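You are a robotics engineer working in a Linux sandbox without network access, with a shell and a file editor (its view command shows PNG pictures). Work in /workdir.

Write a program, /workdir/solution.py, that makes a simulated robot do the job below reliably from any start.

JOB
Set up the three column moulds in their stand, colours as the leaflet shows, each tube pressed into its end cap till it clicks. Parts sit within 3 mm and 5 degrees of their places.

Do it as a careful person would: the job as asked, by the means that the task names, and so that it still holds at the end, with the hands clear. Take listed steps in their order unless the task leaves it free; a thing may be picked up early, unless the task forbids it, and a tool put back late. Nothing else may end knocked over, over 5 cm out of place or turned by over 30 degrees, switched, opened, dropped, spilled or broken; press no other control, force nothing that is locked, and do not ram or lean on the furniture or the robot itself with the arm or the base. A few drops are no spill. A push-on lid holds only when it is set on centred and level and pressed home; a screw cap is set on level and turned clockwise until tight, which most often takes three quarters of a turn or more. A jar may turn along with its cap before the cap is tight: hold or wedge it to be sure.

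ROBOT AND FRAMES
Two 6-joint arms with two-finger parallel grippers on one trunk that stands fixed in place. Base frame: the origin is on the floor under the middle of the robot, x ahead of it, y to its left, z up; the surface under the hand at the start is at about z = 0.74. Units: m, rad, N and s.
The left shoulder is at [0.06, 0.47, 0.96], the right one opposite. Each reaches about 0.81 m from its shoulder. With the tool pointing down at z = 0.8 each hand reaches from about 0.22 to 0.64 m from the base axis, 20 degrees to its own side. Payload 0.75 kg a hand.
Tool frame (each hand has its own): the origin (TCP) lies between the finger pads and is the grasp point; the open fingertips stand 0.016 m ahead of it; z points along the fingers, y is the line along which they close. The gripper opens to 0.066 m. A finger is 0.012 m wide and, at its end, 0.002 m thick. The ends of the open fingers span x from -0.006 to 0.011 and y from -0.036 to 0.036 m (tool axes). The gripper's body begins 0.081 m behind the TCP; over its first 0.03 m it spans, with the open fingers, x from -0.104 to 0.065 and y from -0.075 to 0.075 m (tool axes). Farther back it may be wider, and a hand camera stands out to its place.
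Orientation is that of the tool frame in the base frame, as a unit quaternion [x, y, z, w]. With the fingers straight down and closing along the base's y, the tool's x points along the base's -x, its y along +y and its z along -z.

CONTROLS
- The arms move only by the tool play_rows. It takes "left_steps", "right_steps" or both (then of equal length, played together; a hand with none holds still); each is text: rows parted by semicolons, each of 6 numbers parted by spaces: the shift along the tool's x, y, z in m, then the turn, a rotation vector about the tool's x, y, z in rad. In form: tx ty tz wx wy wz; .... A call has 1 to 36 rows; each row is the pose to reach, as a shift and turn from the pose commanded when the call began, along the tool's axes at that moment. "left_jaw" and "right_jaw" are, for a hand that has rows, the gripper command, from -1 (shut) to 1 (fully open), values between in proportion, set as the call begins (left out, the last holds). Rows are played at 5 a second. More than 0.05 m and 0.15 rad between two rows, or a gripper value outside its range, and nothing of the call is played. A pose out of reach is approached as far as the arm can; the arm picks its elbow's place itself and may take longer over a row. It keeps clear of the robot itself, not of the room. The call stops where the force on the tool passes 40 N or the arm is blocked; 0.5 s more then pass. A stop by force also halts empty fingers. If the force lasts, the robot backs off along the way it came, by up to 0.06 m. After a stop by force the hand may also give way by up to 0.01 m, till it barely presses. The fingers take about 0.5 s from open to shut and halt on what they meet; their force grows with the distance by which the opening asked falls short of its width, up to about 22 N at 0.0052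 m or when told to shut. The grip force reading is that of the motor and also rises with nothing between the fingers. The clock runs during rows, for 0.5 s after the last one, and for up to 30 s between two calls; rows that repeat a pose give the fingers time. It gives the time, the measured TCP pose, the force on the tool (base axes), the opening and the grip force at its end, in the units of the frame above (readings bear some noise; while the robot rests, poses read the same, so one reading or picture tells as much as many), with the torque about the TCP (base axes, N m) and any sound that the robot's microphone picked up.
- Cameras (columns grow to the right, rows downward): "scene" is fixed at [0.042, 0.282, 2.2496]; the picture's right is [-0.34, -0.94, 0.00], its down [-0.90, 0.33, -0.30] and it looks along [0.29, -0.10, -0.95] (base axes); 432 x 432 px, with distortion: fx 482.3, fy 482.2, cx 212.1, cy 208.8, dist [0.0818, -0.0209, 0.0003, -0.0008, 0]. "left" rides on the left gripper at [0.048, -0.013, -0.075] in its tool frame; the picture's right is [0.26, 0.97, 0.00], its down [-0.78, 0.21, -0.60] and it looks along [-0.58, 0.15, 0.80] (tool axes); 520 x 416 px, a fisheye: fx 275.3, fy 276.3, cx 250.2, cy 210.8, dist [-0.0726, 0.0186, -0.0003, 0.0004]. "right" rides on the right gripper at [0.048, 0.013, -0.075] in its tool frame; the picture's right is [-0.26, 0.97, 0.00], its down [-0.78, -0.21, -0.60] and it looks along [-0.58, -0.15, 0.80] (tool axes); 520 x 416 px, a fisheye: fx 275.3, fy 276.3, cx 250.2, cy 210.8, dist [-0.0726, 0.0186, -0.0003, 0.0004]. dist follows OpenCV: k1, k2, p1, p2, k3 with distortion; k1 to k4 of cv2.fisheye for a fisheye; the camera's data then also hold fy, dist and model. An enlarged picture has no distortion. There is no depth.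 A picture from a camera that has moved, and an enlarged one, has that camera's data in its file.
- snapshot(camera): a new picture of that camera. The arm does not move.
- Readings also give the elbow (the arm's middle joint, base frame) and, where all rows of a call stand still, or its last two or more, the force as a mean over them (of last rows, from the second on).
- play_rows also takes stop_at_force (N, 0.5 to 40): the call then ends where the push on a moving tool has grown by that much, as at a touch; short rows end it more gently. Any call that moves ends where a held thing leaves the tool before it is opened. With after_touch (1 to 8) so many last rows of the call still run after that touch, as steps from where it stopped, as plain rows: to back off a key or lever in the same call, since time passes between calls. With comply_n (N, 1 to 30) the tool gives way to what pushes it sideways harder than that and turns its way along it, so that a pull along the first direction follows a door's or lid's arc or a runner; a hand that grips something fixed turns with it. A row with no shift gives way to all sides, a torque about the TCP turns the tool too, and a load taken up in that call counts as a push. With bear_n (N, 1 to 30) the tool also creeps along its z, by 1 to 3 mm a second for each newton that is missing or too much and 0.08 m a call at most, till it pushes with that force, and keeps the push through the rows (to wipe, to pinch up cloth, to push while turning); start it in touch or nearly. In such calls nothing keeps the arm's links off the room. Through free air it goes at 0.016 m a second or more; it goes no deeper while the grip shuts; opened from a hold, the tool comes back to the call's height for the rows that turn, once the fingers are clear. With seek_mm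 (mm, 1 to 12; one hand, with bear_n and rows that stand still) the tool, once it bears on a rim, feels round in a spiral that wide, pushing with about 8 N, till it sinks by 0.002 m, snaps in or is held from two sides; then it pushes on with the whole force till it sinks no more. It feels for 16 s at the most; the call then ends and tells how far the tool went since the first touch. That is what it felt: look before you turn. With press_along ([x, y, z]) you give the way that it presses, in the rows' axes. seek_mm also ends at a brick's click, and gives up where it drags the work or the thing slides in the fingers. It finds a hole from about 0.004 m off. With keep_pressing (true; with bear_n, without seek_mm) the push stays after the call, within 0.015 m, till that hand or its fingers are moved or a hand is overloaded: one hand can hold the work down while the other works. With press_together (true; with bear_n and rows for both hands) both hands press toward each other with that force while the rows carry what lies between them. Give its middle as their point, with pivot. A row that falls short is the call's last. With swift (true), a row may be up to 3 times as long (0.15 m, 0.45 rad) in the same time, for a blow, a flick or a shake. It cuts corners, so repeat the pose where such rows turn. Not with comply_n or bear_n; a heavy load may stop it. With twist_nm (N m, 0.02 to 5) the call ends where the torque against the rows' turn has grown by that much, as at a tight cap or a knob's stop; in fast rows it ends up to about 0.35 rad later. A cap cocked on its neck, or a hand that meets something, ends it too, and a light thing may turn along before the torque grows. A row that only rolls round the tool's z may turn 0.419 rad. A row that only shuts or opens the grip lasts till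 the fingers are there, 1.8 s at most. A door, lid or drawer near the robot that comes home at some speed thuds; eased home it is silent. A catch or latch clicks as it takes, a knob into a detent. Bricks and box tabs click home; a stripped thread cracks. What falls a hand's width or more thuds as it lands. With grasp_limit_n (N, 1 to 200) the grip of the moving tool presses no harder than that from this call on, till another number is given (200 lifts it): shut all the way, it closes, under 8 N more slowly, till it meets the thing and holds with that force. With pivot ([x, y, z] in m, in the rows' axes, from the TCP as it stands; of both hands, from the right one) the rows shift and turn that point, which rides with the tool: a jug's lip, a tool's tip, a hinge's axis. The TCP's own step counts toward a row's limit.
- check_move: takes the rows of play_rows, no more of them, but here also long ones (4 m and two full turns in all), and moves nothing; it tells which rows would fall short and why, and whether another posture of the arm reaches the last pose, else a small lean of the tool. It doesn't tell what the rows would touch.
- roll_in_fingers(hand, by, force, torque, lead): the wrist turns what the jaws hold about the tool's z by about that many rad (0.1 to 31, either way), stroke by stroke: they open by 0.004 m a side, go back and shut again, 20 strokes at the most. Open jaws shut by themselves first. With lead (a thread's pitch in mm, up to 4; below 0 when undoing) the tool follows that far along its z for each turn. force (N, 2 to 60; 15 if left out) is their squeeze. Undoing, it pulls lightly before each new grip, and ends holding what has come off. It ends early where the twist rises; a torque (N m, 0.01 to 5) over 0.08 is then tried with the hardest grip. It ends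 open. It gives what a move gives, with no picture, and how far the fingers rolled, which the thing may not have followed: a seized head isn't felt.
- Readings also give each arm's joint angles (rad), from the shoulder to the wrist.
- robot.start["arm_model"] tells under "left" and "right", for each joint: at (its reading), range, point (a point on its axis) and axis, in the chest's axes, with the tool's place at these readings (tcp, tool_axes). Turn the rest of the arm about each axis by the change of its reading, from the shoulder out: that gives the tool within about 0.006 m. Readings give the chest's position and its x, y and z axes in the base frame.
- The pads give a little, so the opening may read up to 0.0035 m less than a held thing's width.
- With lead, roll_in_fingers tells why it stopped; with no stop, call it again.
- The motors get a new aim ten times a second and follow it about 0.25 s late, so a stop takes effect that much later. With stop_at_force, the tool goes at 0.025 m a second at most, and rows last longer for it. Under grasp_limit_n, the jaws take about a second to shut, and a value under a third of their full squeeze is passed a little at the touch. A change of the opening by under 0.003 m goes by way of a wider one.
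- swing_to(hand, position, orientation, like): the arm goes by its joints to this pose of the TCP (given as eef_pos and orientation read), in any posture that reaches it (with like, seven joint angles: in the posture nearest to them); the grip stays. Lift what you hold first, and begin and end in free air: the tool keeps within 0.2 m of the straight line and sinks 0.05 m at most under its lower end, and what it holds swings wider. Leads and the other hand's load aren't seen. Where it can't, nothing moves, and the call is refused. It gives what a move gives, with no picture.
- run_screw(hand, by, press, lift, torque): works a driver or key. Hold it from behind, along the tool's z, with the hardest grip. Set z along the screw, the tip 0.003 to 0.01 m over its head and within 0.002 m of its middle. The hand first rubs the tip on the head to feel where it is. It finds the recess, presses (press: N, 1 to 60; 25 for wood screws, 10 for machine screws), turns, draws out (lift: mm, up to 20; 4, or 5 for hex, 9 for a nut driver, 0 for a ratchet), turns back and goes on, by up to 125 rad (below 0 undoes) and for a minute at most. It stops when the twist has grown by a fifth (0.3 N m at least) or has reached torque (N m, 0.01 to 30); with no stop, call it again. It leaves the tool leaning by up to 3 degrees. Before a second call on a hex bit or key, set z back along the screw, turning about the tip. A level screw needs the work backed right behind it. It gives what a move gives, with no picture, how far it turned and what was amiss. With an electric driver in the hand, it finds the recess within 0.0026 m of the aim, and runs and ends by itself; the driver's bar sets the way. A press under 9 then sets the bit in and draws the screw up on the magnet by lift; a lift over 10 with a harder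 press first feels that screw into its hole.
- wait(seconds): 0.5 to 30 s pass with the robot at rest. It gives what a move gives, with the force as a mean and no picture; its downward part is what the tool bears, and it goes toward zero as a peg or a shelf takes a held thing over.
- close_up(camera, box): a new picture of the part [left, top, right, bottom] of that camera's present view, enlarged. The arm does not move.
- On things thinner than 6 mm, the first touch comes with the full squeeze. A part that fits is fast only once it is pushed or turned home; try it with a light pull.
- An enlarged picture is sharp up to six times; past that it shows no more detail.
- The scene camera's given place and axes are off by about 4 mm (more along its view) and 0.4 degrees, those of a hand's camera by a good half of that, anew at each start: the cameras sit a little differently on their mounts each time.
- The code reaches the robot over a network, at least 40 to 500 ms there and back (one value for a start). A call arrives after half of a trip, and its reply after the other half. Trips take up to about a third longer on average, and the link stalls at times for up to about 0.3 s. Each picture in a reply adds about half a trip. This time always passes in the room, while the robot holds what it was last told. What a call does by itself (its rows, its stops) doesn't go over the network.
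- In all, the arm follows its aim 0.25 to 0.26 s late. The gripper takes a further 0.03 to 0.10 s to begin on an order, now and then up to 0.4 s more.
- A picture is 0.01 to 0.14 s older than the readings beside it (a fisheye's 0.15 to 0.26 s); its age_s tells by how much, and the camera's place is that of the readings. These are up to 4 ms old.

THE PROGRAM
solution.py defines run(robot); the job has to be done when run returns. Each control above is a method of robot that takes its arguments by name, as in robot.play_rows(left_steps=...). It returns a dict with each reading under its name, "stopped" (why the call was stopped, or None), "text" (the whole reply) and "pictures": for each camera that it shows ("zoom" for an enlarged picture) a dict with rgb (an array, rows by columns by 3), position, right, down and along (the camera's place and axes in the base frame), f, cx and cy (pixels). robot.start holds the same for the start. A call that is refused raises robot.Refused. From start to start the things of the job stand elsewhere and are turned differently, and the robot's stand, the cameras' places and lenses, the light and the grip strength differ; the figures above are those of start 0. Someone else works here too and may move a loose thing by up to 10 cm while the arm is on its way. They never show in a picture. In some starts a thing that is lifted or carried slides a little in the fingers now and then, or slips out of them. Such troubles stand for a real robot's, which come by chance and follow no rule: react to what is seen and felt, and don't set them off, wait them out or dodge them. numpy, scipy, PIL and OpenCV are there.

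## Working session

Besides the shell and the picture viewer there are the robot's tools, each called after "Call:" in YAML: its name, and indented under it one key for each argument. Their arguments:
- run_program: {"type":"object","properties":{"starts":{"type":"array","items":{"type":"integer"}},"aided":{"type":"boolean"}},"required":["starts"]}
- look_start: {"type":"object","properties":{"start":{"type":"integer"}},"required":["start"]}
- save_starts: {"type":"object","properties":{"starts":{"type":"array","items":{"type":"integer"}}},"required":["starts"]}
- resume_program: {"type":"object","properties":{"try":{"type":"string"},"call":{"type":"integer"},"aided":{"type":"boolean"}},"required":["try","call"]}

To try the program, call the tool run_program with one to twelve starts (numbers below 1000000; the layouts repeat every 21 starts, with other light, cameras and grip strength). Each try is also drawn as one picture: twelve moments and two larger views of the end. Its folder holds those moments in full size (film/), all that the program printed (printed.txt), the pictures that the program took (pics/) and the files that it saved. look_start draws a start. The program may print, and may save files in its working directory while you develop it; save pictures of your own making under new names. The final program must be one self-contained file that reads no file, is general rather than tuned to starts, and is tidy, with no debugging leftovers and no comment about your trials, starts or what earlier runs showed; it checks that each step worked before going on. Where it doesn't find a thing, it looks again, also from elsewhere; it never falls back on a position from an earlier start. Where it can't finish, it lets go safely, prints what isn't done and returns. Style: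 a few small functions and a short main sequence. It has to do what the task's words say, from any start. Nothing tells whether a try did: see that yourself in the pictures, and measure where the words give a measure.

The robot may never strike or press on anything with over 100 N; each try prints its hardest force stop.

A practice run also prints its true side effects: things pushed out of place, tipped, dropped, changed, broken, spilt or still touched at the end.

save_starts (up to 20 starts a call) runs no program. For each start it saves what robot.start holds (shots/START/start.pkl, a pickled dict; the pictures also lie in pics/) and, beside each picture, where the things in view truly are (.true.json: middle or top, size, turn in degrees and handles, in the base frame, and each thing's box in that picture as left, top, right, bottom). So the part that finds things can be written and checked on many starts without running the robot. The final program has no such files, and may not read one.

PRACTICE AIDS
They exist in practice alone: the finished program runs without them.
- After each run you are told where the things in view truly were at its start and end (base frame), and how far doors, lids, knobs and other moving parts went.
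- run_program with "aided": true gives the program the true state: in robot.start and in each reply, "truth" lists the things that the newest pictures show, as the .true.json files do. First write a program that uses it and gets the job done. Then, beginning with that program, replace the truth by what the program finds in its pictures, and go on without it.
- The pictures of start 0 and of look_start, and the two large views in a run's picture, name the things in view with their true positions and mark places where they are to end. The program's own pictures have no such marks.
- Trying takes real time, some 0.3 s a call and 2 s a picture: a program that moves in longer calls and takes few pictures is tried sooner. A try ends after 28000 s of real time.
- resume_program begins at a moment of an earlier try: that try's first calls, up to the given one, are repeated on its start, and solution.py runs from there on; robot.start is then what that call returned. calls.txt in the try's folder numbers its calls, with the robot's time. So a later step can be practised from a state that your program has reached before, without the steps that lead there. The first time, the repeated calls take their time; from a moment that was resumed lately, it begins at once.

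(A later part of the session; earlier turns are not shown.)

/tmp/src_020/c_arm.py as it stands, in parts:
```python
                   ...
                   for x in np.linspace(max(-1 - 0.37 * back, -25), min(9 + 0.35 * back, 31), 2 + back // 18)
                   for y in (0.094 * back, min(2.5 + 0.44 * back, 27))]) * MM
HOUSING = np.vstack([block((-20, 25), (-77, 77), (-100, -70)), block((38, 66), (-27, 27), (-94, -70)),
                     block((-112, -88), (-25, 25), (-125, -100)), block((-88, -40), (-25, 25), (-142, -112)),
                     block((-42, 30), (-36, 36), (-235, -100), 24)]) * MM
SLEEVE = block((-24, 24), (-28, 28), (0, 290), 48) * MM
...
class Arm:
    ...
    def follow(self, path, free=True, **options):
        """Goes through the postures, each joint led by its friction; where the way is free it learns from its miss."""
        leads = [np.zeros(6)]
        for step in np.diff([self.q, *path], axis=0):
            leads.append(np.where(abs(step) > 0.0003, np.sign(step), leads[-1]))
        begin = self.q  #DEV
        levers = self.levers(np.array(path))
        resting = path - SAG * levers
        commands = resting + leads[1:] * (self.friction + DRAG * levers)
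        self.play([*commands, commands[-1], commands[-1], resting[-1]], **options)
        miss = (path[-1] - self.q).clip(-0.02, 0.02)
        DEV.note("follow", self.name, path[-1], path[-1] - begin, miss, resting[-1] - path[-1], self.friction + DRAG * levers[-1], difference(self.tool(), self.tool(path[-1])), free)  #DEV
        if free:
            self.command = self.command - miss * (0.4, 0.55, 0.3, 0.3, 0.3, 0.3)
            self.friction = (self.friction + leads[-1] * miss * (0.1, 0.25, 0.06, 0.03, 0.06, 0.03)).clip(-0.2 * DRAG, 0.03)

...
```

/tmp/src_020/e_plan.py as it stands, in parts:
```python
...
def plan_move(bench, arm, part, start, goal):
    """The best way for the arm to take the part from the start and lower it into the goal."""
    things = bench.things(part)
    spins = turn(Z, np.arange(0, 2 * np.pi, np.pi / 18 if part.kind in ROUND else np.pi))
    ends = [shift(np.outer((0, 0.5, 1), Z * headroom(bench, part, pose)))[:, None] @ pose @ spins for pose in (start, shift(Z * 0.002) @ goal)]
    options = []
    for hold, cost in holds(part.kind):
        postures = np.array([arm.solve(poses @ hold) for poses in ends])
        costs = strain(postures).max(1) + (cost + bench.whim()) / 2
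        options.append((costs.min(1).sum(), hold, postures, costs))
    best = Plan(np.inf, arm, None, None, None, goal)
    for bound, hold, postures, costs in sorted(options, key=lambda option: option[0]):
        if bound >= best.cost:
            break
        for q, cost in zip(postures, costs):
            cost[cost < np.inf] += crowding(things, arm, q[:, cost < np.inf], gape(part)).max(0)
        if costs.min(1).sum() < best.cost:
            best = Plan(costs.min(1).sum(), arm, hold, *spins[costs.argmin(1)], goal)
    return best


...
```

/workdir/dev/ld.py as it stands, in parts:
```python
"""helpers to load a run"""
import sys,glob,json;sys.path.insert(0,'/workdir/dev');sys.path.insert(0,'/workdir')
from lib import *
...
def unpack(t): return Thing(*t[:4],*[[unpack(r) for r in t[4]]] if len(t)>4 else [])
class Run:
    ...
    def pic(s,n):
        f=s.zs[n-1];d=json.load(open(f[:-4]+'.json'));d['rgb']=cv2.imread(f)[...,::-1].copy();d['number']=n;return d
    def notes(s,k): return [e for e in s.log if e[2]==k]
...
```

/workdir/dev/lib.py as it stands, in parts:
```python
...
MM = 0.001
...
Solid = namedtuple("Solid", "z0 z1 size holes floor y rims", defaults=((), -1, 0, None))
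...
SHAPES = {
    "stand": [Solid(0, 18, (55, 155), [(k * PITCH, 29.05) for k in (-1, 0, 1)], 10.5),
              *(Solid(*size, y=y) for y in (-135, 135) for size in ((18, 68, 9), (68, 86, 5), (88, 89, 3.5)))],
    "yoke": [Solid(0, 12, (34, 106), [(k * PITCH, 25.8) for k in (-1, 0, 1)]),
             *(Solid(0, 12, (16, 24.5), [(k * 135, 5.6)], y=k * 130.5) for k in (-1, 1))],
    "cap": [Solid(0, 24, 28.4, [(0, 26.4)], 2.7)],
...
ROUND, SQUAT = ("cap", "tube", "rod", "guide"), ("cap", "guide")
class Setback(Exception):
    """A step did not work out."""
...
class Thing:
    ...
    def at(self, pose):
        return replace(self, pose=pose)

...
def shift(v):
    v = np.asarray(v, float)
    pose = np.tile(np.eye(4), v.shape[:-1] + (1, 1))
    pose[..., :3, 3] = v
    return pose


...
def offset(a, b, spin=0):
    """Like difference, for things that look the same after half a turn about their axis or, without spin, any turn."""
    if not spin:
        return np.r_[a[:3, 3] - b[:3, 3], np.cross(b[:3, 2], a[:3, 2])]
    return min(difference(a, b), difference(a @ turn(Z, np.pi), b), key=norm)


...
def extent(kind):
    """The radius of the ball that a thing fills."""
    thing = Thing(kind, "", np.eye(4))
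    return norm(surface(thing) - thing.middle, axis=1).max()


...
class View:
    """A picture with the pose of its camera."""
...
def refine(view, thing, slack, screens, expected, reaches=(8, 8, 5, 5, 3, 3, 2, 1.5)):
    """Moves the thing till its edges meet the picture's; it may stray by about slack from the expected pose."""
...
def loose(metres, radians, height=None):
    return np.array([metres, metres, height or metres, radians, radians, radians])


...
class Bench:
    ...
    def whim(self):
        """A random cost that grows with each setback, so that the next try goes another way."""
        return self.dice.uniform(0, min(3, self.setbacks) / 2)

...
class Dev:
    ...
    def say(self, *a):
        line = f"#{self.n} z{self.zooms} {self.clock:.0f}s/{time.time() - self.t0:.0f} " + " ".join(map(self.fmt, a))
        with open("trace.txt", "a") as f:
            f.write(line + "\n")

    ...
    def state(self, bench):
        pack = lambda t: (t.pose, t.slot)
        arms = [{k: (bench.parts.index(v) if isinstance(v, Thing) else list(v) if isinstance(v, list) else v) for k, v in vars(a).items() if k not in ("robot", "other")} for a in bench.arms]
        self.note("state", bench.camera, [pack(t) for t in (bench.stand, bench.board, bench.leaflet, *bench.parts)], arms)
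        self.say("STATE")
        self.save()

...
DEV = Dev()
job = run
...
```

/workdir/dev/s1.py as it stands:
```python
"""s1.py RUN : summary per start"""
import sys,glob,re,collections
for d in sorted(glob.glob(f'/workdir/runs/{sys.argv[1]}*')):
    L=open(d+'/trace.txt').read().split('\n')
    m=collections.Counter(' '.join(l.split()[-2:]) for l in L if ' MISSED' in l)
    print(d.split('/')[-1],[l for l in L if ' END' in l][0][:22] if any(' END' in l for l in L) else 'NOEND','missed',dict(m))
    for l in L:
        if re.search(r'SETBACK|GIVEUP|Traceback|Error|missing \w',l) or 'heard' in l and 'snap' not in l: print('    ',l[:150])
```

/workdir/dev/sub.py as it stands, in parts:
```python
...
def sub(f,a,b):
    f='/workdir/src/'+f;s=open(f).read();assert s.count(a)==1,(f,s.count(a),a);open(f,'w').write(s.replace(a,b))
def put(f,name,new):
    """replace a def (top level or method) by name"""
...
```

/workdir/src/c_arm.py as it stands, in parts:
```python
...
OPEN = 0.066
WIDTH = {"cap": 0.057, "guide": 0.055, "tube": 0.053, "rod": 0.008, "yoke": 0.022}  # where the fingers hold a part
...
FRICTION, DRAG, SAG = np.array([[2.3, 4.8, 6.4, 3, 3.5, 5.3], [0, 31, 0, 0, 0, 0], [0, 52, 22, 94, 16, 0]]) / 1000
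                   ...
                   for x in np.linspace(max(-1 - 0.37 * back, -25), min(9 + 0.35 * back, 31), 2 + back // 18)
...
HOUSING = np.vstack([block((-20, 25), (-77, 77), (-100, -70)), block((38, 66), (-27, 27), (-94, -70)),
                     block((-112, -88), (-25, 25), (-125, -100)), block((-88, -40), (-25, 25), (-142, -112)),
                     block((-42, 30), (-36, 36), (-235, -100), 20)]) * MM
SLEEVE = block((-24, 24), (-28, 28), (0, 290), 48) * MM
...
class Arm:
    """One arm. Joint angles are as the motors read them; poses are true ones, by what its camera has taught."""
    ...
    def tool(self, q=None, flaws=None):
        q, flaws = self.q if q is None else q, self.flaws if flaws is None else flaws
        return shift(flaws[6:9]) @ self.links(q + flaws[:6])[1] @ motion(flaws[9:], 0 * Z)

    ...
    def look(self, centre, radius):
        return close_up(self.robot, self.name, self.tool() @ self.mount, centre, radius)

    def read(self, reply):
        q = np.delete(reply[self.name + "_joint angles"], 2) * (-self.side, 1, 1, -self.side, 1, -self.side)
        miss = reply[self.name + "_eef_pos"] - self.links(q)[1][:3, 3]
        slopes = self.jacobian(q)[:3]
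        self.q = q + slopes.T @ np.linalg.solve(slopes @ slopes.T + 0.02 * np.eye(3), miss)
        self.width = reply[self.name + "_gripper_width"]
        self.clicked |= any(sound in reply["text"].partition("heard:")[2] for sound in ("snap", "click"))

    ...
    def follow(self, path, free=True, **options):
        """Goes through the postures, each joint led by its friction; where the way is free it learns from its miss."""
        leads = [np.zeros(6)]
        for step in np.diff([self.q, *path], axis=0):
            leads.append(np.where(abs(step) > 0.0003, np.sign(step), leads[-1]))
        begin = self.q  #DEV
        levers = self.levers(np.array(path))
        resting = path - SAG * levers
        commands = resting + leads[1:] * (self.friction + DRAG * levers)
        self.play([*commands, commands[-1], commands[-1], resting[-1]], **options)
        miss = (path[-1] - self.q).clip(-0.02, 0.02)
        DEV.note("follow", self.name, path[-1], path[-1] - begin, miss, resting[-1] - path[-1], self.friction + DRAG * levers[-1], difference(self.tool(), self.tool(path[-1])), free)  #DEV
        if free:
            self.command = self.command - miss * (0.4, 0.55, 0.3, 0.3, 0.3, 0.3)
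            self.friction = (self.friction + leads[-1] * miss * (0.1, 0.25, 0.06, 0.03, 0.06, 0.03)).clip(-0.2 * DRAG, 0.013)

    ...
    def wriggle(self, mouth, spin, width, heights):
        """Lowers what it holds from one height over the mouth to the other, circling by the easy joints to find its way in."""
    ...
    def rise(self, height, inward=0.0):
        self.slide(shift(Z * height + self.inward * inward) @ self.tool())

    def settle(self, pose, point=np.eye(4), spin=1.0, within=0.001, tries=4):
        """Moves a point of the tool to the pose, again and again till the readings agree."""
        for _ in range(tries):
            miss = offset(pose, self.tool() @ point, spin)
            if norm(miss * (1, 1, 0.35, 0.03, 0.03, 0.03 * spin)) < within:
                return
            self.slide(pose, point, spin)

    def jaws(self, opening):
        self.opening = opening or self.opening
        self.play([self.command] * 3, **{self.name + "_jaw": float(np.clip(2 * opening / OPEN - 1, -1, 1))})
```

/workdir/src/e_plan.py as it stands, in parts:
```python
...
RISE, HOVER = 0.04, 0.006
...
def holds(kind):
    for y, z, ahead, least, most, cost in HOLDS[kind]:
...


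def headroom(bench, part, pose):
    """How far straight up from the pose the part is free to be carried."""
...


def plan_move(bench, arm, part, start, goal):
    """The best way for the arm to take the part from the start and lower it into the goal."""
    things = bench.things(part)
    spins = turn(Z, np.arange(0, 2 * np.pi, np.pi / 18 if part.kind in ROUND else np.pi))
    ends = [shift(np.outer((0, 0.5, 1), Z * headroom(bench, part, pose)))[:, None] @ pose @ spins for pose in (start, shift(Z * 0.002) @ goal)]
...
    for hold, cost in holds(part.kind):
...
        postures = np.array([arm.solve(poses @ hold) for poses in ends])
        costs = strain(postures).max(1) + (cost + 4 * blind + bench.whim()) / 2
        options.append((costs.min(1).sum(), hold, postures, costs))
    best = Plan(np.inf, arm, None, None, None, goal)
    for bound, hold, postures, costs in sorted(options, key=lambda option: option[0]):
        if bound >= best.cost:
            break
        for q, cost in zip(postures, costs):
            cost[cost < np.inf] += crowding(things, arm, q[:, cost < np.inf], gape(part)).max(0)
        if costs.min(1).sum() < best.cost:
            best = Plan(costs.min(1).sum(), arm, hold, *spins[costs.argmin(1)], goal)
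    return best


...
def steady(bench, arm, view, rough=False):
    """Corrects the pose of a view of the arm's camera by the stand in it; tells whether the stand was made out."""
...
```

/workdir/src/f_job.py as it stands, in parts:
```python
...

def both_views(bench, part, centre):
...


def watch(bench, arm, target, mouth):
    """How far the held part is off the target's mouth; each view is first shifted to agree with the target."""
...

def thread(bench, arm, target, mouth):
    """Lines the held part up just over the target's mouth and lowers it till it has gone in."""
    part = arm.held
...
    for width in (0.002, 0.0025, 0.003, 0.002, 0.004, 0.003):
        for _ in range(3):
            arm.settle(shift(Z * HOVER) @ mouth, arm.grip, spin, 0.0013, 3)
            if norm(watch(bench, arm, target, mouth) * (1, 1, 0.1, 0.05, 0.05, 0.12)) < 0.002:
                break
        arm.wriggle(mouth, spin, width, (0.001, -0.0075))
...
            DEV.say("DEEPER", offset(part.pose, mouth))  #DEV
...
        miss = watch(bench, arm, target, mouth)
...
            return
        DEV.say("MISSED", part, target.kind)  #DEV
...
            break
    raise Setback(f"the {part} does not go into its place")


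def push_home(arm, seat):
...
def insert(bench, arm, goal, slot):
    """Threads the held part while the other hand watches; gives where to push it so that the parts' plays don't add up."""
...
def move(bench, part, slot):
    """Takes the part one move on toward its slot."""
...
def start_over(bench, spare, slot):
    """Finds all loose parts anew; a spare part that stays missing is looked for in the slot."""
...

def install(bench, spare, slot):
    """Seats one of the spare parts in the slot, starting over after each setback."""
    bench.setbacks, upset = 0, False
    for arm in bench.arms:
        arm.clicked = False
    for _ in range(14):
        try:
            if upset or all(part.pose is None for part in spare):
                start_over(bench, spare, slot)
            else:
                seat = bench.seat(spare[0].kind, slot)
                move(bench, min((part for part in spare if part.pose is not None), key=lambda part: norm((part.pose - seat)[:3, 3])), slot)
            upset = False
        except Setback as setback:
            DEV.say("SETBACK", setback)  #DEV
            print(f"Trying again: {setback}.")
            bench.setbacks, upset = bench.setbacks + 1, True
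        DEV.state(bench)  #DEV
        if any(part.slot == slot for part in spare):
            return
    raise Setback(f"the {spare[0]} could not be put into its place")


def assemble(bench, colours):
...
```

View /tmp/m.png

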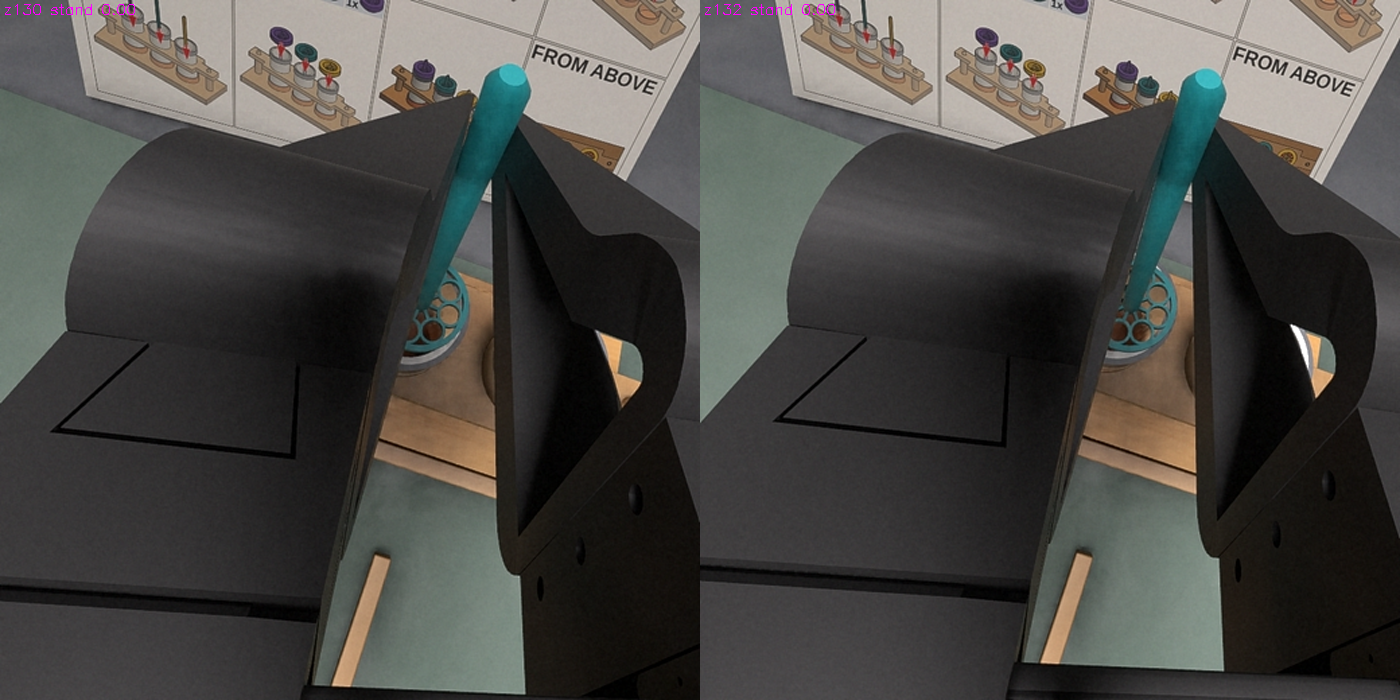

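```bash
cd /workdir/dev && export OMP_NUM_THREADS=1 && cat > /tmp/e.py <<'E'
import sys;sys.path.insert(0,'/workdir/dev')
from sub import *
sub('c_arm.py',"for y in (0.094 * back, min(2.5 + 0.44 * back, 27))]) * MM","for y in np.linspace(0.094 * back, min(2.5 + 0.44 * back, 27), 2 + back // 30)]) * MM")
sub('c_arm.py',"(-235, -100), 24)]) * MM","(-235, -100), 20)]) * MM")
sub('c_arm.py',".clip(-0.2 * DRAG, 0.03)",".clip(-0.2 * DRAG, 0.013)")
sub('e_plan.py',"""    options = []
    for hold, cost in holds(part.kind):
""","""    options, seating = [], headroom(bench, part, goal) > RISE
    for hold, cost in holds(part.kind):
        blind = seating and part.kind == "rod" and hold[0, 2] < 0  # the fingers hide the stand from their camera
""")
sub('e_plan.py',"(cost + bench.whim()) / 2","(cost + 4 * blind + bench.whim()) / 2")
put('f_job.py','both_views','''
def both_views(bench, part, centre):
    """The views of both hands' cameras, set right by the stand in them; the scene camera stands in for one that fails."""
    radius = max(0.1, extent(part.kind))
    views = [(arm, arm.look(centre, radius)) for arm in bench.arms]
    views = [view for arm, view in views if steady(bench, arm, view)]
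    return views if len(views) == 2 else [*views, bench.look(centre, radius)]
''')
put('f_job.py','thread','''
def thread(bench, arm, target, mouth):
    """Lines the held part up just over the target's mouth and lowers it till it has gone in."""
    part = arm.held
    spin, inside = 0.3 if part.kind in ROUND else 4, -0.005 if part.kind == "rod" else -0.002
    for width in (0.002, 0.0025, 0.003, 0.002, 0.004, 0.003):
        for _ in range(3):
            arm.settle(shift(Z * HOVER) @ mouth, arm.grip, spin, 0.0013, 3)
            if norm(watch(bench, arm, target, mouth) * (1, 1, 0.1, 0.05, 0.05, 0.12)) < 0.002:
                break
        arm.wriggle(mouth, spin, width, (0.001, -0.0075))
        if inside - 0.002 < offset(part.pose, mouth)[2] < HOVER:
            DEV.say("DEEPER", offset(part.pose, mouth))  #DEV
            arm.wriggle(mouth, spin, width, (-0.006, inside - 0.01))
        miss = watch(bench, arm, target, mouth)
        if miss[2] < inside - norm(miss[3:5]) * WIDTH[part.kind]:
            return
        DEV.say("MISSED", part, target.kind)  #DEV
        if miss[2] > HOVER:
            break
    raise Setback(f"the {part} does not go into its place")
''')
E
python3 /tmp/e.py && cd .. && python3 build.py dev && cd dev && cat > e5.py <<'E'
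from ld import *
import lib
res={}
for name in ('020_start105','020_start114','020_start122'):
    r=Run(name);seen=set()
    for e in r.notes('fit')[::-1]:
        if e[5][0]!='rod' or e[4][2,3]>1.5 or e[6][1]<.65 or e[6][2]<90 or e[3] in seen: continue
        seen.add(e[3]);v=View(r.pic(e[3]),e[4]);t=unpack(e[5]).at(e[6][0]);scr=[unpack(x) for x in e[7]]
        for h,R,ri in product((2.5,3,3.5,4),(20.7,21,21.3),(18.2,18.55)):
            SHAPES['rod'][:2]=[Solid(0,h,R,[(0,ri)]),Solid(h,146,4)]
            f=refine(v,t,loose(.003,.05),scr,t.pose,(3,3,2,1.5));res.setdefault((h,R,ri),[]).append((f.share,(f.pose-t.pose)[2,3]*1000))
for k,v in res.items(): print(k,len(v),'%.3f %.2f'%tuple(np.mean(v,0)))
E
(python3 e5.py > /tmp/e5.txt & python3 p1.py 43 44 45 46 47 49 52 55 56 57 60 61 > /tmp/p1a.txt; wait; cat /tmp/e5.txt; sed 's/ h[0-9]*//g' /tmp/p1a.txt)
```

```text
1379 lines
(2.5, 20.7, 18.2) 48 0.711 2.19
(2.5, 20.7, 18.55) 48 0.705 1.57
(2.5, 21, 18.2) 48 0.735 1.24
(2.5, 21, 18.55) 48 0.743 0.73
(2.5, 21.3, 18.2) 48 0.724 0.02
(2.5, 21.3, 18.55) 48 0.746 -0.35
(3, 20.7, 18.2) 48 0.754 2.30
(3, 20.7, 18.55) 48 0.743 1.55
(3, 21, 18.2) 48 0.753 1.00
(3, 21, 18.55) 48 0.766 0.45
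(3, 21.3, 18.2) 48 0.733 -0.31
(3, 21.3, 18.55) 48 0.762 -0.68
(3.5, 20.7, 18.2) 48 0.775 2.00
(3.5, 20.7, 18.55) 48 0.769 1.25
(3.5, 21, 18.2) 48 0.759 0.67
(3.5, 21, 18.55) 48 0.782 0.12
(3.5, 21.3, 18.2) 48 0.736 -0.62
(3.5, 21.3, 18.55) 48 0.770 -1.02
(4, 20.7, 18.2) 48 0.769 1.55
(4, 20.7, 18.55) 48 0.777 0.90
(4, 21, 18.2) 48 0.756 0.24
(4, 21, 18.55) 48 0.778 -0.30
(4, 21.3, 18.2) 48 0.733 -0.97
(4, 21.3, 18.55) 48 0.769 -1.45
43: cap2[l2.4 32] cap1[l2.1 24] cap0[l2.3 -24] yoke1[l0.7 24] tube2[l0.7 40] tube1[l0.3 32] tube0[l3.9 48][l0.2 24] rod0[r3.4 32][l0.3 32] rod1[r16.6 136][r8.2 64][l0.5 40] rod2[r1.1 48] guide0[r5.0 16][l1.2 24] guide1[r5.7 8][l1.9 32] guide2[r1.7 -48] 53s
44: cap2[l2.0 -24] cap1[l1.9 -16] cap0[l1.6 -16] yoke1[l0.6 8] tube2[l0.2 24] tube1[l0.1 16] tube0[l3.9 48][l0.1 16] rod0[r3.3 24][l0.2 24] rod1[r2.8 64] rod2[r1.1 48] guide0[l1.2 24] guide1[r5.0 -16][l1.3 16] guide2[r2.0 40] 17s
45: cap2[l3.9 48] cap1[l2.2 32] cap0[l3.6 -32] yoke1[l1.1 40] tube2[l1.3 56] tube1[l0.6 40] tube0[l4.0 -40][l0.4 32] rod0[r2.4 72] rod1[r1.1 48] rod2[r0.8 40] guide0[r5.1 16][l1.3 32] guide1[r2.8 -40] guide2[r1.4 -40] 13s
46: cap2[l3.4 40] cap1[l2.2 32] cap0[l3.4 -32] yoke1[l1.0 32] tube2[l1.0 48] tube1[l0.5 40] tube0[l4.2 48][l0.3 24] rod0[r2.7 72] rod1[r1.5 56] rod2[r0.8 40] guide0[r5.1 16][l1.3 32] guide1[r3.6 48] guide2[r1.5 -40] 14s
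47: cap2[l7.6 -16][r4.1 48] cap1[l2.6 40] cap0[l4.2 48] yoke1[r0.9 32] tube2[l2.2 -64] tube1[l0.9 48] tube0[l0.5 40] rod0[r1.3 56] rod1[r0.8 40] rod2[r0.6 32] guide0[r3.8 48] guide1[r2.0 -40] guide2[r1.6 24] 12s
49: cap2[l4.3 48] cap1[l2.4 32] cap0[l3.7 -32] yoke1[l1.1 40] tube2[l1.4 56] tube1[l0.7 40] tube0[l0.3 32] rod0[r3.6 24][l0.5 40] rod1[l1.0 48] rod2[r1.5 56] guide0[r5.2 8][l1.4 32] guide1[r7.1 24][l3.3 48] guide2[r2.2 48] 13s
52: cap2[l4.1 48] cap1[l2.3 32] cap0[l3.6 32] yoke1[l1.1 40] tube2[l1.4 56] tube1[l0.7 40] tube0[l0.3 32] rod0[r3.5 24][l0.4 40] rod1[l3.5 64] rod2[r1.6 56] guide0[r5.2 8][l1.4 32] guide1[r6.9 -24][l3.1 48] guide2[r2.4 48] 13s
55: cap2[l2.1 -32] cap1[l2.0 16] cap0[l1.8 -16] yoke1[l0.6 16] tube2[l0.4 32] tube1[l0.2 24] tube0[l0.1 24] rod0[l0.4 32] rod1[r7.6 -56][l0.4 32] rod2[r1.5 56] guide0[l1.4 24] guide1[r5.2 8][l1.4 24] guide2[r1.9 48] 17s
56: cap2[l2.2 32] cap1[l2.0 24] cap0[l2.1 -16] yoke1[l0.7 24] tube2[l0.6 40] tube1[l0.3 32] tube0[l0.2 24] rod0[r3.5 24][l0.3 32] rod1[r1.8 64] rod2[r10.7 72][r1.0 48] guide0[r5.0 8][l1.2 24] guide1[r5.6 -16][l1.7 24] guide2[r1.6 40] 22s
57: cap2[l2.0 -24] cap1[l1.9 -24] cap0[l1.7 -16] yoke1[l0.6 8] tube2[l0.3 24] tube1[l0.1 16] tube0[l6.5 88][l0.1 16] rod0[r2.1 64] rod1[r1.0 48] rod2[l0.5 40] guide0[r4.9 16][l1.2 16] guide1[r2.0 -40] guide2[r1.6 -32] 19s
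60: cap2[l2.4 32] cap1[l2.0 24] cap0[l2.4 -24] yoke1[l0.7 24] tube2[l0.7 40] tube1[l0.3 32] tube0[l0.2 24] rod0[r3.3 24][l0.3 32] rod1[r1.9 64] rod2[r1.0 48] guide0[r5.0 -24][l1.2 24] guide1[r5.5 16][l1.9 32] guide2[r2.0 40] 17s
61: cap2[l7.7 8][r4.1 48] cap1[l2.9 40] cap0[l4.2 48] yoke1[l1.6 48] tube2[l2.4 -64] tube1[l1.0 48] tube0[l0.6 40] rod0[r4.5 48][l0.8 48] rod1[r2.3 72] rod2[r1.1 48] guide0[r5.3 8][l1.5 40] guide1[r8.8 -24][l5.1 48] guide2[r2.0 48] 20s
```

```bash
cd /workdir/dev && export OMP_NUM_THREADS=1 && python3 -c "
from sub import *
sub('a_geom.py','Solid(0, 4, 21, [(0, 18.55)])','Solid(0, 4, 20.8, [(0, 18.5)])')" && cat > s8.py <<'E'
"""where slips happened and where the part was found"""
from ld import *
for d in sorted(glob.glob(f'/workdir/runs/{sys.argv[1]}*')):
    L=open(d+'/trace.txt').read().split('\n')
    for i,l in enumerate(L):
        if 'REPLY' in l and 'left the tool' in l:
            r=Run(d.split('/')[-1]);n=int(l.split()[0][1:]);p=[x for x in L[:i] if ' plan ' in x][-1].split();hand=p[7]
            pos=[np.round(np.array(e[5][hand+'_eef_pos'])*1000) for e in r.notes('call') if e[0] in(n-1,n)]
            nxt=[x for x in L[i:] if ' eyed ' in x][:1]
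            print(d[-12:],n,p[5],*l.split()[5:9],*pos,p[10:13],'->',nxt and ' '.join(nxt[0].split()[5:10]))
E
python3 s8.py "0[12][567890]"
```

```text
s/015_start6 133 yoke stopped in row 1 [395.  52. 818.] [395.  52. 818.] ['goal', '(544.2', '19.1'] -> yoke fit[(387.9 24.5 758.7 t0.1)
s/015_start6 227 tube stopped in row 7 [539. 320. 855.] [540. 320. 893.] ['goal', '(544.2', '19.1'] -> tube fit[(540.5 318.0 749.3 t0.3)
/018_start65 85 cap stopped in row 7 [354. 428. 771.] [353. 426. 811.] ['goal', '(499.4', '121.9'] -> cap fit[(340.6 425.2 746.8 t0.6)
/018_start68 247 tube stopped in row 18 [529. 367. 891.] [ 520.   83. 1037.] ['goal', '(547.6', '39.9'] -> tube fit[(491.7 166.6 774.0 t88.5)
/018_start73 142 yoke stopped in row 9 [446.  99. 816.] [552.  95. 880.] ['goal', '(600.9', '65.2'] -> yoke fit[(458.5 62.2 759.0 t0.1)
/018_start82 228 tube stopped in row 7 [562. 397. 850.] [562. 397. 891.] ['goal', '(602.5', '18.1'] -> tube fit[(570.3 394.0 749.0 t0.2)
019_start103 242 tube stopped in row 10 [594. 485. 880.] [608. 346. 933.] ['goal', '(604.6', '94.8'] -> tube fit[(609.5 431.6 749.0 t0.4)
/019_start92 403 guide stopped in row 9 [ 478. -417.  805.] [ 544. -264.  878.] ['goal', '(562.0', '25.6'] -> guide fit[(505.5 -378.9 747.0 t0.2)
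/019_start95 230 tube stopped in row 9 [474. 478. 894.] [504. 302. 958.] ['goal', '(497.6', '138.2'] -> tube fit[(496.9 407.2 748.6 t0.3)
020_start111 109 cap stopped in row 10 [403. 408. 812.] [434. 385. 881.] ['goal', '(549.6', '84.9'] -> cap fit[(404.9 351.7 744.6 t2.5)
```

```bash
cd /workdir/dev && cat > /tmp/e.py <<'E'
import sys;sys.path.insert(0,'/workdir/dev')
from sub import *
put('f_job.py','install','''
def install(bench, spare, slot):
    """Seats one of the spare parts in the slot, starting over after each setback."""
    bench.setbacks, patience, upset = 0, 16, False
    for arm in bench.arms:
        arm.clicked = False
    while all(part.slot != slot for part in spare):
        if patience <= 0:
            raise Setback(f"the {spare[0]} could not be put into its place")
        at_hand, seat = [part for part in spare if part.pose is not None], bench.seat(spare[0].kind, slot)
        patience -= 1 if at_hand or upset else 7
        try:
            if upset or not at_hand:
                start_over(bench, spare, slot)
            else:
                move(bench, min(at_hand, key=lambda part: norm((part.pose - seat)[:3, 3])), slot)
            upset = False
        except Setback as setback:
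            DEV.say("SETBACK", setback)  #DEV
            print(f"Trying again: {setback}.")
            bench.setbacks, upset = bench.setbacks + 1, True
        DEV.state(bench)  #DEV
''')
E
python3 /tmp/e.py && cat > xdrop.py <<'E'


def experiment(robot):
    dice = np.random.default_rng(int(abs(robot.start["pictures"]["scene"]["position"][1]) * 1e5))
    plain, drops = Arm.follow, []

    def follow(self, path, free=True, **options):
        far = norm((self.tool(path[-1]) - self.tool())[:2, 3]) > 0.06
        if self.held and far and len(drops) < 5 and dice.uniform() < 0.3:
            row = min(len(path), dice.integers(9, 23))
            drops.append(self.held)
            plain(self, path[:row])
            DEV.say("DROP", self.held, row, len(path), self.held.pose)
            self.jaws(OPEN)
            self.rise(0.03)
            self.jaws(0)
            path = np.linspace(self.q, path[-1], 12)
        plain(self, path, free, **options)
    Arm.follow = follow
    global print
    print = lambda *a: None
    job(robot)
E
sed -i "s/SETBACK|GIVEUP/DROP|SETBACK|GIVEUP/" s1.py; cd .. && python3 build.py dev dev/xdrop.py && rm -rf /tmp/src_021 && cp -r src /tmp/src_021
```

```text
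1401 lines
```

Call:
run_program:
  starts: [126,130,131,133,134,136,137,142]
  aided: true

```text
start 126: the program ran to its end; ended at 1330 s after 836 calls; force stops 0; side effects: none; picture: runs/021_start126/film.png
truly, at the start (base frame, m): yoke middle [0.397, 0.12, 0.765], turned -90.0 degrees; end cap middle [0.397, 0.335, 0.761], turned -90.0 degrees; pull-through rod middle [0.462, -0.184, 0.824], turned -102.0 degrees; rod guide middle [0.472, -0.377, 0.75], turned 19.0 degrees; end cap middle [0.397, 0.421, 0.761], turned -90.0 degrees; pull-through rod middle [0.586, -0.074, 0.824], turned 91.0 degrees; rod guide middle [0.31, 0.029, 0.754], turned -112.0 degrees; end cap middle [0.378, 0.53, 0.761], turned -121.0 degrees; pull-through rod middle [0.38, -0.179, 0.824], turned -141.0 degrees; rod guide middle [0.608, -0.2, 0.759], turned 102.0 degrees; mould tube middle [0.542, 0.335, 0.804], turned 90.0 degrees; mould tube middle [0.545, 0.454, 0.804], turned 87.0 degrees; mould tube middle [0.53, 0.619, 0.795], turned 7.0 degrees; column mould board middle [0.482, 0.12, 0.749], turned -90.0 degrees; column stand middle [0.552, 0.12, 0.793], turned -90.0 degrees
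truly, at the end (base frame, m): yoke middle [0.552, 0.119, 0.823], turned -90.0 degrees; end cap middle [0.552, 0.048, 0.771], turned 158.0 degrees; pull-through rod middle [0.462, -0.184, 0.824], turned -102.0 degrees; rod guide middle [0.472, -0.377, 0.75], turned 19.0 degrees; end cap middle [0.553, 0.119, 0.771], turned -65.0 degrees; pull-through rod middle [0.586, -0.074, 0.824], turned 90.0 degrees; rod guide middle [0.311, 0.029, 0.751], turned -112.0 degrees; end cap middle [0.552, 0.192, 0.771], turned -44.0 degrees; pull-through rod middle [0.38, -0.179, 0.824], turned -141.0 degrees; rod guide middle [0.608, -0.2, 0.759], turned 102.0 degrees; mould tube middle [0.552, 0.048, 0.818], turned 0.0 degrees; mould tube middle [0.659, 0.043, 0.766], turned 6.0 degrees; mould tube middle [0.553, 0.119, 0.818], turned -63.0 degrees

start 130: the program ran to its end; ended at 1404 s after 598 calls; force stops 0; side effects: none; picture: runs/021_start130/film.png
truly, at the start (base frame, m): yoke middle [0.397, 0.02, 0.765], turned -90.0 degrees; end cap middle [0.397, 0.235, 0.761], turned -90.0 degrees; pull-through rod middle [0.577, -0.378, 0.824], turned -94.0 degrees; rod guide middle [0.494, -0.201, 0.759], turned 147.0 degrees; end cap middle [0.397, 0.321, 0.761], turned -90.0 degrees; pull-through rod middle [0.303, -0.334, 0.815], turned 157.0 degrees; rod guide middle [0.368, -0.469, 0.75], turned -103.0 degrees; end cap middle [0.422, 0.45, 0.76], turned -81.0 degrees; pull-through rod middle [0.497, -0.327, 0.824], turned -13.0 degrees; rod guide middle [0.345, -0.187, 0.759], turned -117.0 degrees; mould tube middle [0.542, 0.235, 0.804], turned 90.0 degrees; mould tube middle [0.542, 0.321, 0.804], turned 90.0 degrees; mould tube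 middle [0.586, 0.523, 0.766], turned 6.0 degrees; column mould board middle [0.482, 0.02, 0.749], turned -90.0 degrees; column stand middle [0.552, 0.02, 0.793], turned -90.0 degrees
truly, at the end (base frame, m): yoke middle [0.552, 0.02, 0.823], turned -90.0 degrees; end cap middle [0.551, -0.052, 0.771], turned 149.0 degrees; pull-through rod middle [0.552, 0.091, 0.838], turned -154.0 degrees; rod guide middle [0.552, 0.091, 0.876], turned 167.0 degrees; end cap middle [0.552, 0.02, 0.771], turned 148.0 degrees; pull-through rod middle [0.552, 0.021, 0.838], turned 58.0 degrees; rod guide middle [0.553, 0.02, 0.876], turned 125.0 degrees; end cap middle [0.552, 0.091, 0.771], turned -163.0 degrees; pull-through rod middle [0.551, -0.053, 0.838], turned 67.0 degrees; rod guide middle [0.551, -0.052, 0.876], turned -18.0 degrees; mould tube middle [0.551, -0.052, 0.818], turned -9.0 degrees; mould tube middle [0.552, 0.02, 0.818], turned 170.0 degrees; mould tube middle [0.552, 0.091, 0.818], turned -5.0 degrees

start 131: the program ran to its end; ended at 1553 s after 920 calls; force stops 0; side effects: none; picture: runs/021_start131/film.png
truly, at the start (base frame, m): yoke middle [0.397, -0.03, 0.765], turned -90.0 degrees; end cap middle [0.397, 0.185, 0.761], turned -90.0 degrees; pull-through rod middle [0.487, -0.32, 0.824], turned 179.0 degrees; rod guide middle [0.389, -0.336, 0.759], turned -40.0 degrees; end cap middle [0.397, 0.271, 0.761], turned -90.0 degrees; pull-through rod middle [0.586, -0.346, 0.824], turned -77.0 degrees; rod guide middle [0.412, -0.549, 0.75], turned 152.0 degrees; end cap middle [0.528, 0.468, 0.752], turned -23.0 degrees; pull-through rod middle [0.468, -0.444, 0.824], turned 79.0 degrees; rod guide middle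 [0.397, -0.245, 0.759], turned -90.0 degrees; mould tube middle [0.542, 0.185, 0.804], turned 90.0 degrees; mould tube middle [0.542, 0.271, 0.804], turned 90.0 degrees; mould tube middle [0.531, 0.361, 0.804], turned 0.0 degrees; column mould board middle [0.482, -0.03, 0.749], turned -90.0 degrees; column stand middle [0.552, -0.03, 0.793], turned -90.0 degrees
truly, at the end (base frame, m): yoke middle [0.552, -0.029, 0.823], turned -90.0 degrees; end cap middle [0.553, -0.101, 0.771], turned -143.0 degrees; pull-through rod middle [0.487, -0.32, 0.824], turned 179.0 degrees; rod guide middle [0.389, -0.336, 0.759], turned -40.0 degrees; end cap middle [0.553, -0.029, 0.771], turned 172.0 degrees; pull-through rod middle [0.586, -0.346, 0.824], turned -77.0 degrees; rod guide middle [0.412, -0.549, 0.75], turned 152.0 degrees; end cap middle [0.552, 0.042, 0.771], turned 79.0 degrees; pull-through rod middle [0.468, -0.444, 0.824], turned 79.0 degrees; rod guide middle [0.397, -0.245, 0.759], turned -90.0 degrees; mould tube middle [0.553, -0.101, 0.818], turned 30.0 degrees; mould tube middle [0.553, -0.029, 0.818], turned -10.0 degrees; mould tube middle [0.663, -0.094, 0.794], turned 87.0 degrees

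start 133: the program ran to its end; ended at 1420 s after 571 calls; force stops 0; side effects: none; picture: runs/021_start133/film.png
truly, at the start (base frame, m): yoke middle [0.447, 0.07, 0.765], turned -90.0 degrees; end cap middle [0.447, 0.285, 0.761], turned -90.0 degrees; pull-through rod middle [0.393, -0.343, 0.824], turned 8.0 degrees; rod guide middle [0.458, -0.419, 0.75], turned 74.0 degrees; end cap middle [0.447, 0.371, 0.761], turned -90.0 degrees; pull-through rod middle [0.352, -0.133, 0.815], turned 178.0 degrees; rod guide middle [0.661, -0.438, 0.75], turned -163.0 degrees; end cap middle [0.481, 0.506, 0.759], turned 175.0 degrees; pull-through rod middle [0.626, -0.156, 0.824], turned -138.0 degrees; rod guide middle [0.359, 0.064, 0.751], turned 90.0 degrees; mould tube middle [0.592, 0.285, 0.804], turned 90.0 degrees; mould tube middle [0.592, 0.371, 0.804], turned 90.0 degrees; mould tube middle [0.666, 0.575, 0.795], turned -154.0 degrees; column mould board middle [0.532, 0.07, 0.749], turned -90.0 degrees; column stand middle [0.602, 0.07, 0.793], turned -90.0 degrees
truly, at the end (base frame, m): yoke middle [0.604, 0.07, 0.823], turned -90.0 degrees; end cap middle [0.604, -0.002, 0.771], turned -20.0 degrees; pull-through rod middle [0.604, 0.143, 0.838], turned 79.0 degrees; rod guide middle [0.604, 0.142, 0.876], turned 164.0 degrees; end cap middle [0.604, 0.069, 0.771], turned -33.0 degrees; pull-through rod middle [0.604, 0.069, 0.838], turned -113.0 degrees; rod guide middle [0.603, 0.069, 0.876], turned -104.0 degrees; end cap middle [0.604, 0.142, 0.771], turned 102.0 degrees; pull-through rod middle [0.604, -0.001, 0.838], turned -95.0 degrees; rod guide middle [0.604, -0.002, 0.876], turned 119.0 degrees; mould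 tube middle [0.604, -0.002, 0.818], turned 2.0 degrees; mould tube middle [0.604, 0.069, 0.818], turned 103.0 degrees; mould tube middle [0.604, 0.142, 0.818], turned 146.0 degrees

start 134: the program ran to its end; ended at 2146 s after 940 calls; force stops 0; side effects: none; picture: runs/021_start134/film.png
truly, at the start (base frame, m): yoke middle [0.397, 0.02, 0.765], turned -90.0 degrees; end cap middle [0.397, 0.235, 0.761], turned -90.0 degrees; pull-through rod middle [0.305, -0.13, 0.815], turned 160.0 degrees; rod guide middle [0.607, -0.299, 0.759], turned 174.0 degrees; end cap middle [0.397, 0.321, 0.761], turned -90.0 degrees; pull-through rod middle [0.35, -0.373, 0.824], turned -72.0 degrees; rod guide middle [0.477, -0.42, 0.756], turned -146.0 degrees; end cap middle [0.364, 0.405, 0.761], turned 163.0 degrees; pull-through rod middle [0.45, -0.184, 0.824], turned 118.0 degrees; rod guide middle [0.381, -0.302, 0.759], turned -172.0 degrees; mould tube middle [0.542, 0.235, 0.804], turned 90.0 degrees; mould tube middle [0.514, 0.37, 0.804], turned -50.0 degrees; mould tube middle [0.42, 0.549, 0.795], turned 10.0 degrees; column mould board middle [0.482, 0.02, 0.749], turned -90.0 degrees; column stand middle [0.552, 0.02, 0.793], turned -90.0 degrees
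truly, at the end (base frame, m): yoke middle [0.551, 0.02, 0.823], turned -90.0 degrees; end cap middle [0.551, -0.052, 0.771], turned -139.0 degrees; pull-through rod middle [0.55, 0.092, 0.838], turned -169.0 degrees; rod guide middle [0.551, 0.093, 0.876], turned -126.0 degrees; end cap middle [0.552, 0.02, 0.771], turned 149.0 degrees; pull-through rod middle [0.552, 0.021, 0.838], turned -166.0 degrees; rod guide middle [0.551, 0.02, 0.876], turned -35.0 degrees; end cap middle [0.551, 0.092, 0.771], turned 69.0 degrees; pull-through rod middle [0.551, -0.052, 0.838], turned 87.0 degrees; rod guide middle [0.551, -0.051, 0.876], turned 48.0 degrees; mould tube middle [0.551, -0.052, 0.818], turned 20.0 degrees; mould tube middle [0.552, 0.02, 0.818], turned -9.0 degrees; mould tube middle [0.551, 0.092, 0.818], turned 20.0 degrees

start 136: the program ran to its end; ended at 2345 s after 1569 calls; force stops 0; side effects: none; picture: runs/021_start136/film.png
truly, at the start (base frame, m): yoke middle [0.447, 0.07, 0.765], turned -90.0 degrees; end cap middle [0.447, 0.285, 0.761], turned -90.0 degrees; pull-through rod middle [0.556, -0.411, 0.815], turned 51.0 degrees; rod guide middle [0.427, -0.423, 0.75], turned 137.0 degrees; end cap middle [0.447, 0.371, 0.761], turned -90.0 degrees; pull-through rod middle [0.526, -0.137, 0.824], turned -98.0 degrees; rod guide middle [0.372, -0.271, 0.757], turned -104.0 degrees; end cap middle [0.481, 0.498, 0.761], turned 36.0 degrees; pull-through rod middle [0.663, -0.122, 0.824], turned 77.0 degrees; rod guide middle [0.36, 0.019, 0.754], turned 72.0 degrees; mould tube middle [0.585, 0.273, 0.804], turned -83.0 degrees; mould tube middle [0.592, 0.371, 0.804], turned 90.0 degrees; mould tube middle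 [0.613, 0.458, 0.804], turned -77.0 degrees; column mould board middle [0.532, 0.07, 0.749], turned -90.0 degrees
truly, at the end (base frame, m): yoke middle [0.447, 0.07, 0.765], turned -90.0 degrees; end cap middle [0.602, -0.003, 0.771], turned -150.0 degrees; pull-through rod middle [0.556, -0.411, 0.815], turned 51.0 degrees; rod guide middle [0.427, -0.423, 0.75], turned 137.0 degrees; end cap middle [0.536, 0.154, 0.774], turned -175.0 degrees; pull-through rod middle [0.526, -0.137, 0.824], turned -98.0 degrees; rod guide middle [0.372, -0.271, 0.757], turned -104.0 degrees; end cap middle [0.603, 0.071, 0.771], turned -92.0 degrees; pull-through rod middle [0.663, -0.122, 0.824], turned 77.0 degrees; rod guide middle [0.36, 0.019, 0.751], turned 72.0 degrees; mould tube middle [0.585, 0.273, 0.804], turned -83.0 degrees; mould tube middle [0.592, 0.371, 0.804], turned 90.0 degrees; mould tube middle [0.613, 0.458, 0.804], turned -77.0 degrees

start 137: the program ran to its end; ended at 1476 s after 585 calls; force stops 0; side effects: none; picture: runs/021_start137/film.png
truly, at the start (base frame, m): yoke middle [0.347, 0.07, 0.765], turned -90.0 degrees; end cap middle [0.347, 0.285, 0.761], turned -90.0 degrees; pull-through rod middle [0.428, -0.248, 0.824], turned 146.0 degrees; rod guide middle [0.426, -0.174, 0.759], turned -175.0 degrees; end cap middle [0.347, 0.371, 0.761], turned -90.0 degrees; pull-through rod middle [0.326, -0.246, 0.824], turned 25.0 degrees; rod guide middle [0.323, -0.34, 0.759], turned -111.0 degrees; end cap middle [0.339, 0.483, 0.761], turned -61.0 degrees; pull-through rod middle [0.55, -0.158, 0.824], turned -88.0 degrees; rod guide middle [0.568, -0.289, 0.759], turned -41.0 degrees; mould tube middle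 [0.492, 0.285, 0.804], turned 90.0 degrees; mould tube middle [0.492, 0.371, 0.804], turned 90.0 degrees; mould tube middle [0.473, 0.478, 0.804], turned 48.0 degrees; column mould board middle [0.432, 0.07, 0.749], turned -90.0 degrees; column stand middle [0.502, 0.07, 0.793], turned -90.0 degrees; leaflet middle [0.733, -0.038, 0.873], turned -88.0 degrees
truly, at the end (base frame, m): yoke middle [0.501, 0.071, 0.823], turned -90.0 degrees; end cap middle [0.501, -0.001, 0.771], turned 98.0 degrees; pull-through rod middle [0.5, 0.143, 0.838], turned 77.0 degrees; rod guide middle [0.5, 0.143, 0.876], turned -145.0 degrees; end cap middle [0.501, 0.071, 0.771], turned 81.0 degrees; pull-through rod middle [0.502, 0.071, 0.838], turned 132.0 degrees; rod guide middle [0.501, 0.072, 0.876], turned 129.0 degrees; end cap middle [0.5, 0.143, 0.771], turned 125.0 degrees; pull-through rod middle [0.501, 0.0, 0.838], turned -52.0 degrees; rod guide middle [0.501, -0.001, 0.876], turned -148.0 degrees; mould tube middle [0.501, -0.001, 0.818], turned 0.0 degrees; mould tube middle [0.501, 0.071, 0.818], turned 27.0 degrees; mould tube middle [0.5, 0.143, 0.818], turned -11.0 degrees

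start 142: the program ran to its end; ended at 1581 s after 735 calls; force stops 0; side effects: none; picture: runs/021_start142/film.png
truly, at the start (base frame, m): yoke middle [0.397, 0.07, 0.765], turned -90.0 degrees; end cap middle [0.397, 0.285, 0.761], turned -90.0 degrees; pull-through rod middle [0.474, -0.419, 0.815], turned -170.0 degrees; rod guide middle [0.62, -0.212, 0.759], turned -105.0 degrees; end cap middle [0.397, 0.371, 0.761], turned -90.0 degrees; pull-through rod middle [0.48, -0.277, 0.824], turned 101.0 degrees; rod guide middle [0.317, -0.297, 0.756], turned -81.0 degrees; end cap middle [0.576, 0.574, 0.752], turned 143.0 degrees; pull-through rod middle [0.539, -0.197, 0.824], turned 174.0 degrees; rod guide middle [0.335, -0.21, 0.759], turned -12.0 degrees; mould tube middle [0.542, 0.285, 0.804], turned 90.0 degrees; mould tube middle [0.542, 0.371, 0.804], turned 90.0 degrees; mould tube middle [0.6, 0.466, 0.804], turned -109.0 degrees; column mould board middle [0.482, 0.07, 0.749], turned -90.0 degrees; column stand middle [0.552, 0.07, 0.793], turned -90.0 degrees; leaflet middle [0.75, 0.115, 0.873], turned -89.0 degrees
truly, at the end (base frame, m): yoke middle [0.551, 0.07, 0.823], turned -90.0 degrees; end cap middle [0.552, -0.001, 0.771], turned 172.0 degrees; pull-through rod middle [0.55, 0.143, 0.838], turned -103.0 degrees; rod guide middle [0.55, 0.142, 0.876], turned -76.0 degrees; end cap middle [0.551, 0.069, 0.771], turned 164.0 degrees; pull-through rod middle [0.549, 0.07, 0.838], turned 24.0 degrees; rod guide middle [0.547, 0.07, 0.884], turned 39.0 degrees; end cap middle [0.551, 0.142, 0.771], turned -137.0 degrees; pull-through rod middle [0.552, -0.001, 0.838], turned 137.0 degrees; rod guide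 middle [0.553, -0.002, 0.876], turned -102.0 degrees; mould tube middle [0.552, -0.001, 0.818], turned 2.0 degrees; mould tube middle [0.551, 0.069, 0.818], turned 22.0 degrees; mould tube middle [0.551, 0.142, 0.818], turned -39.0 degrees
```

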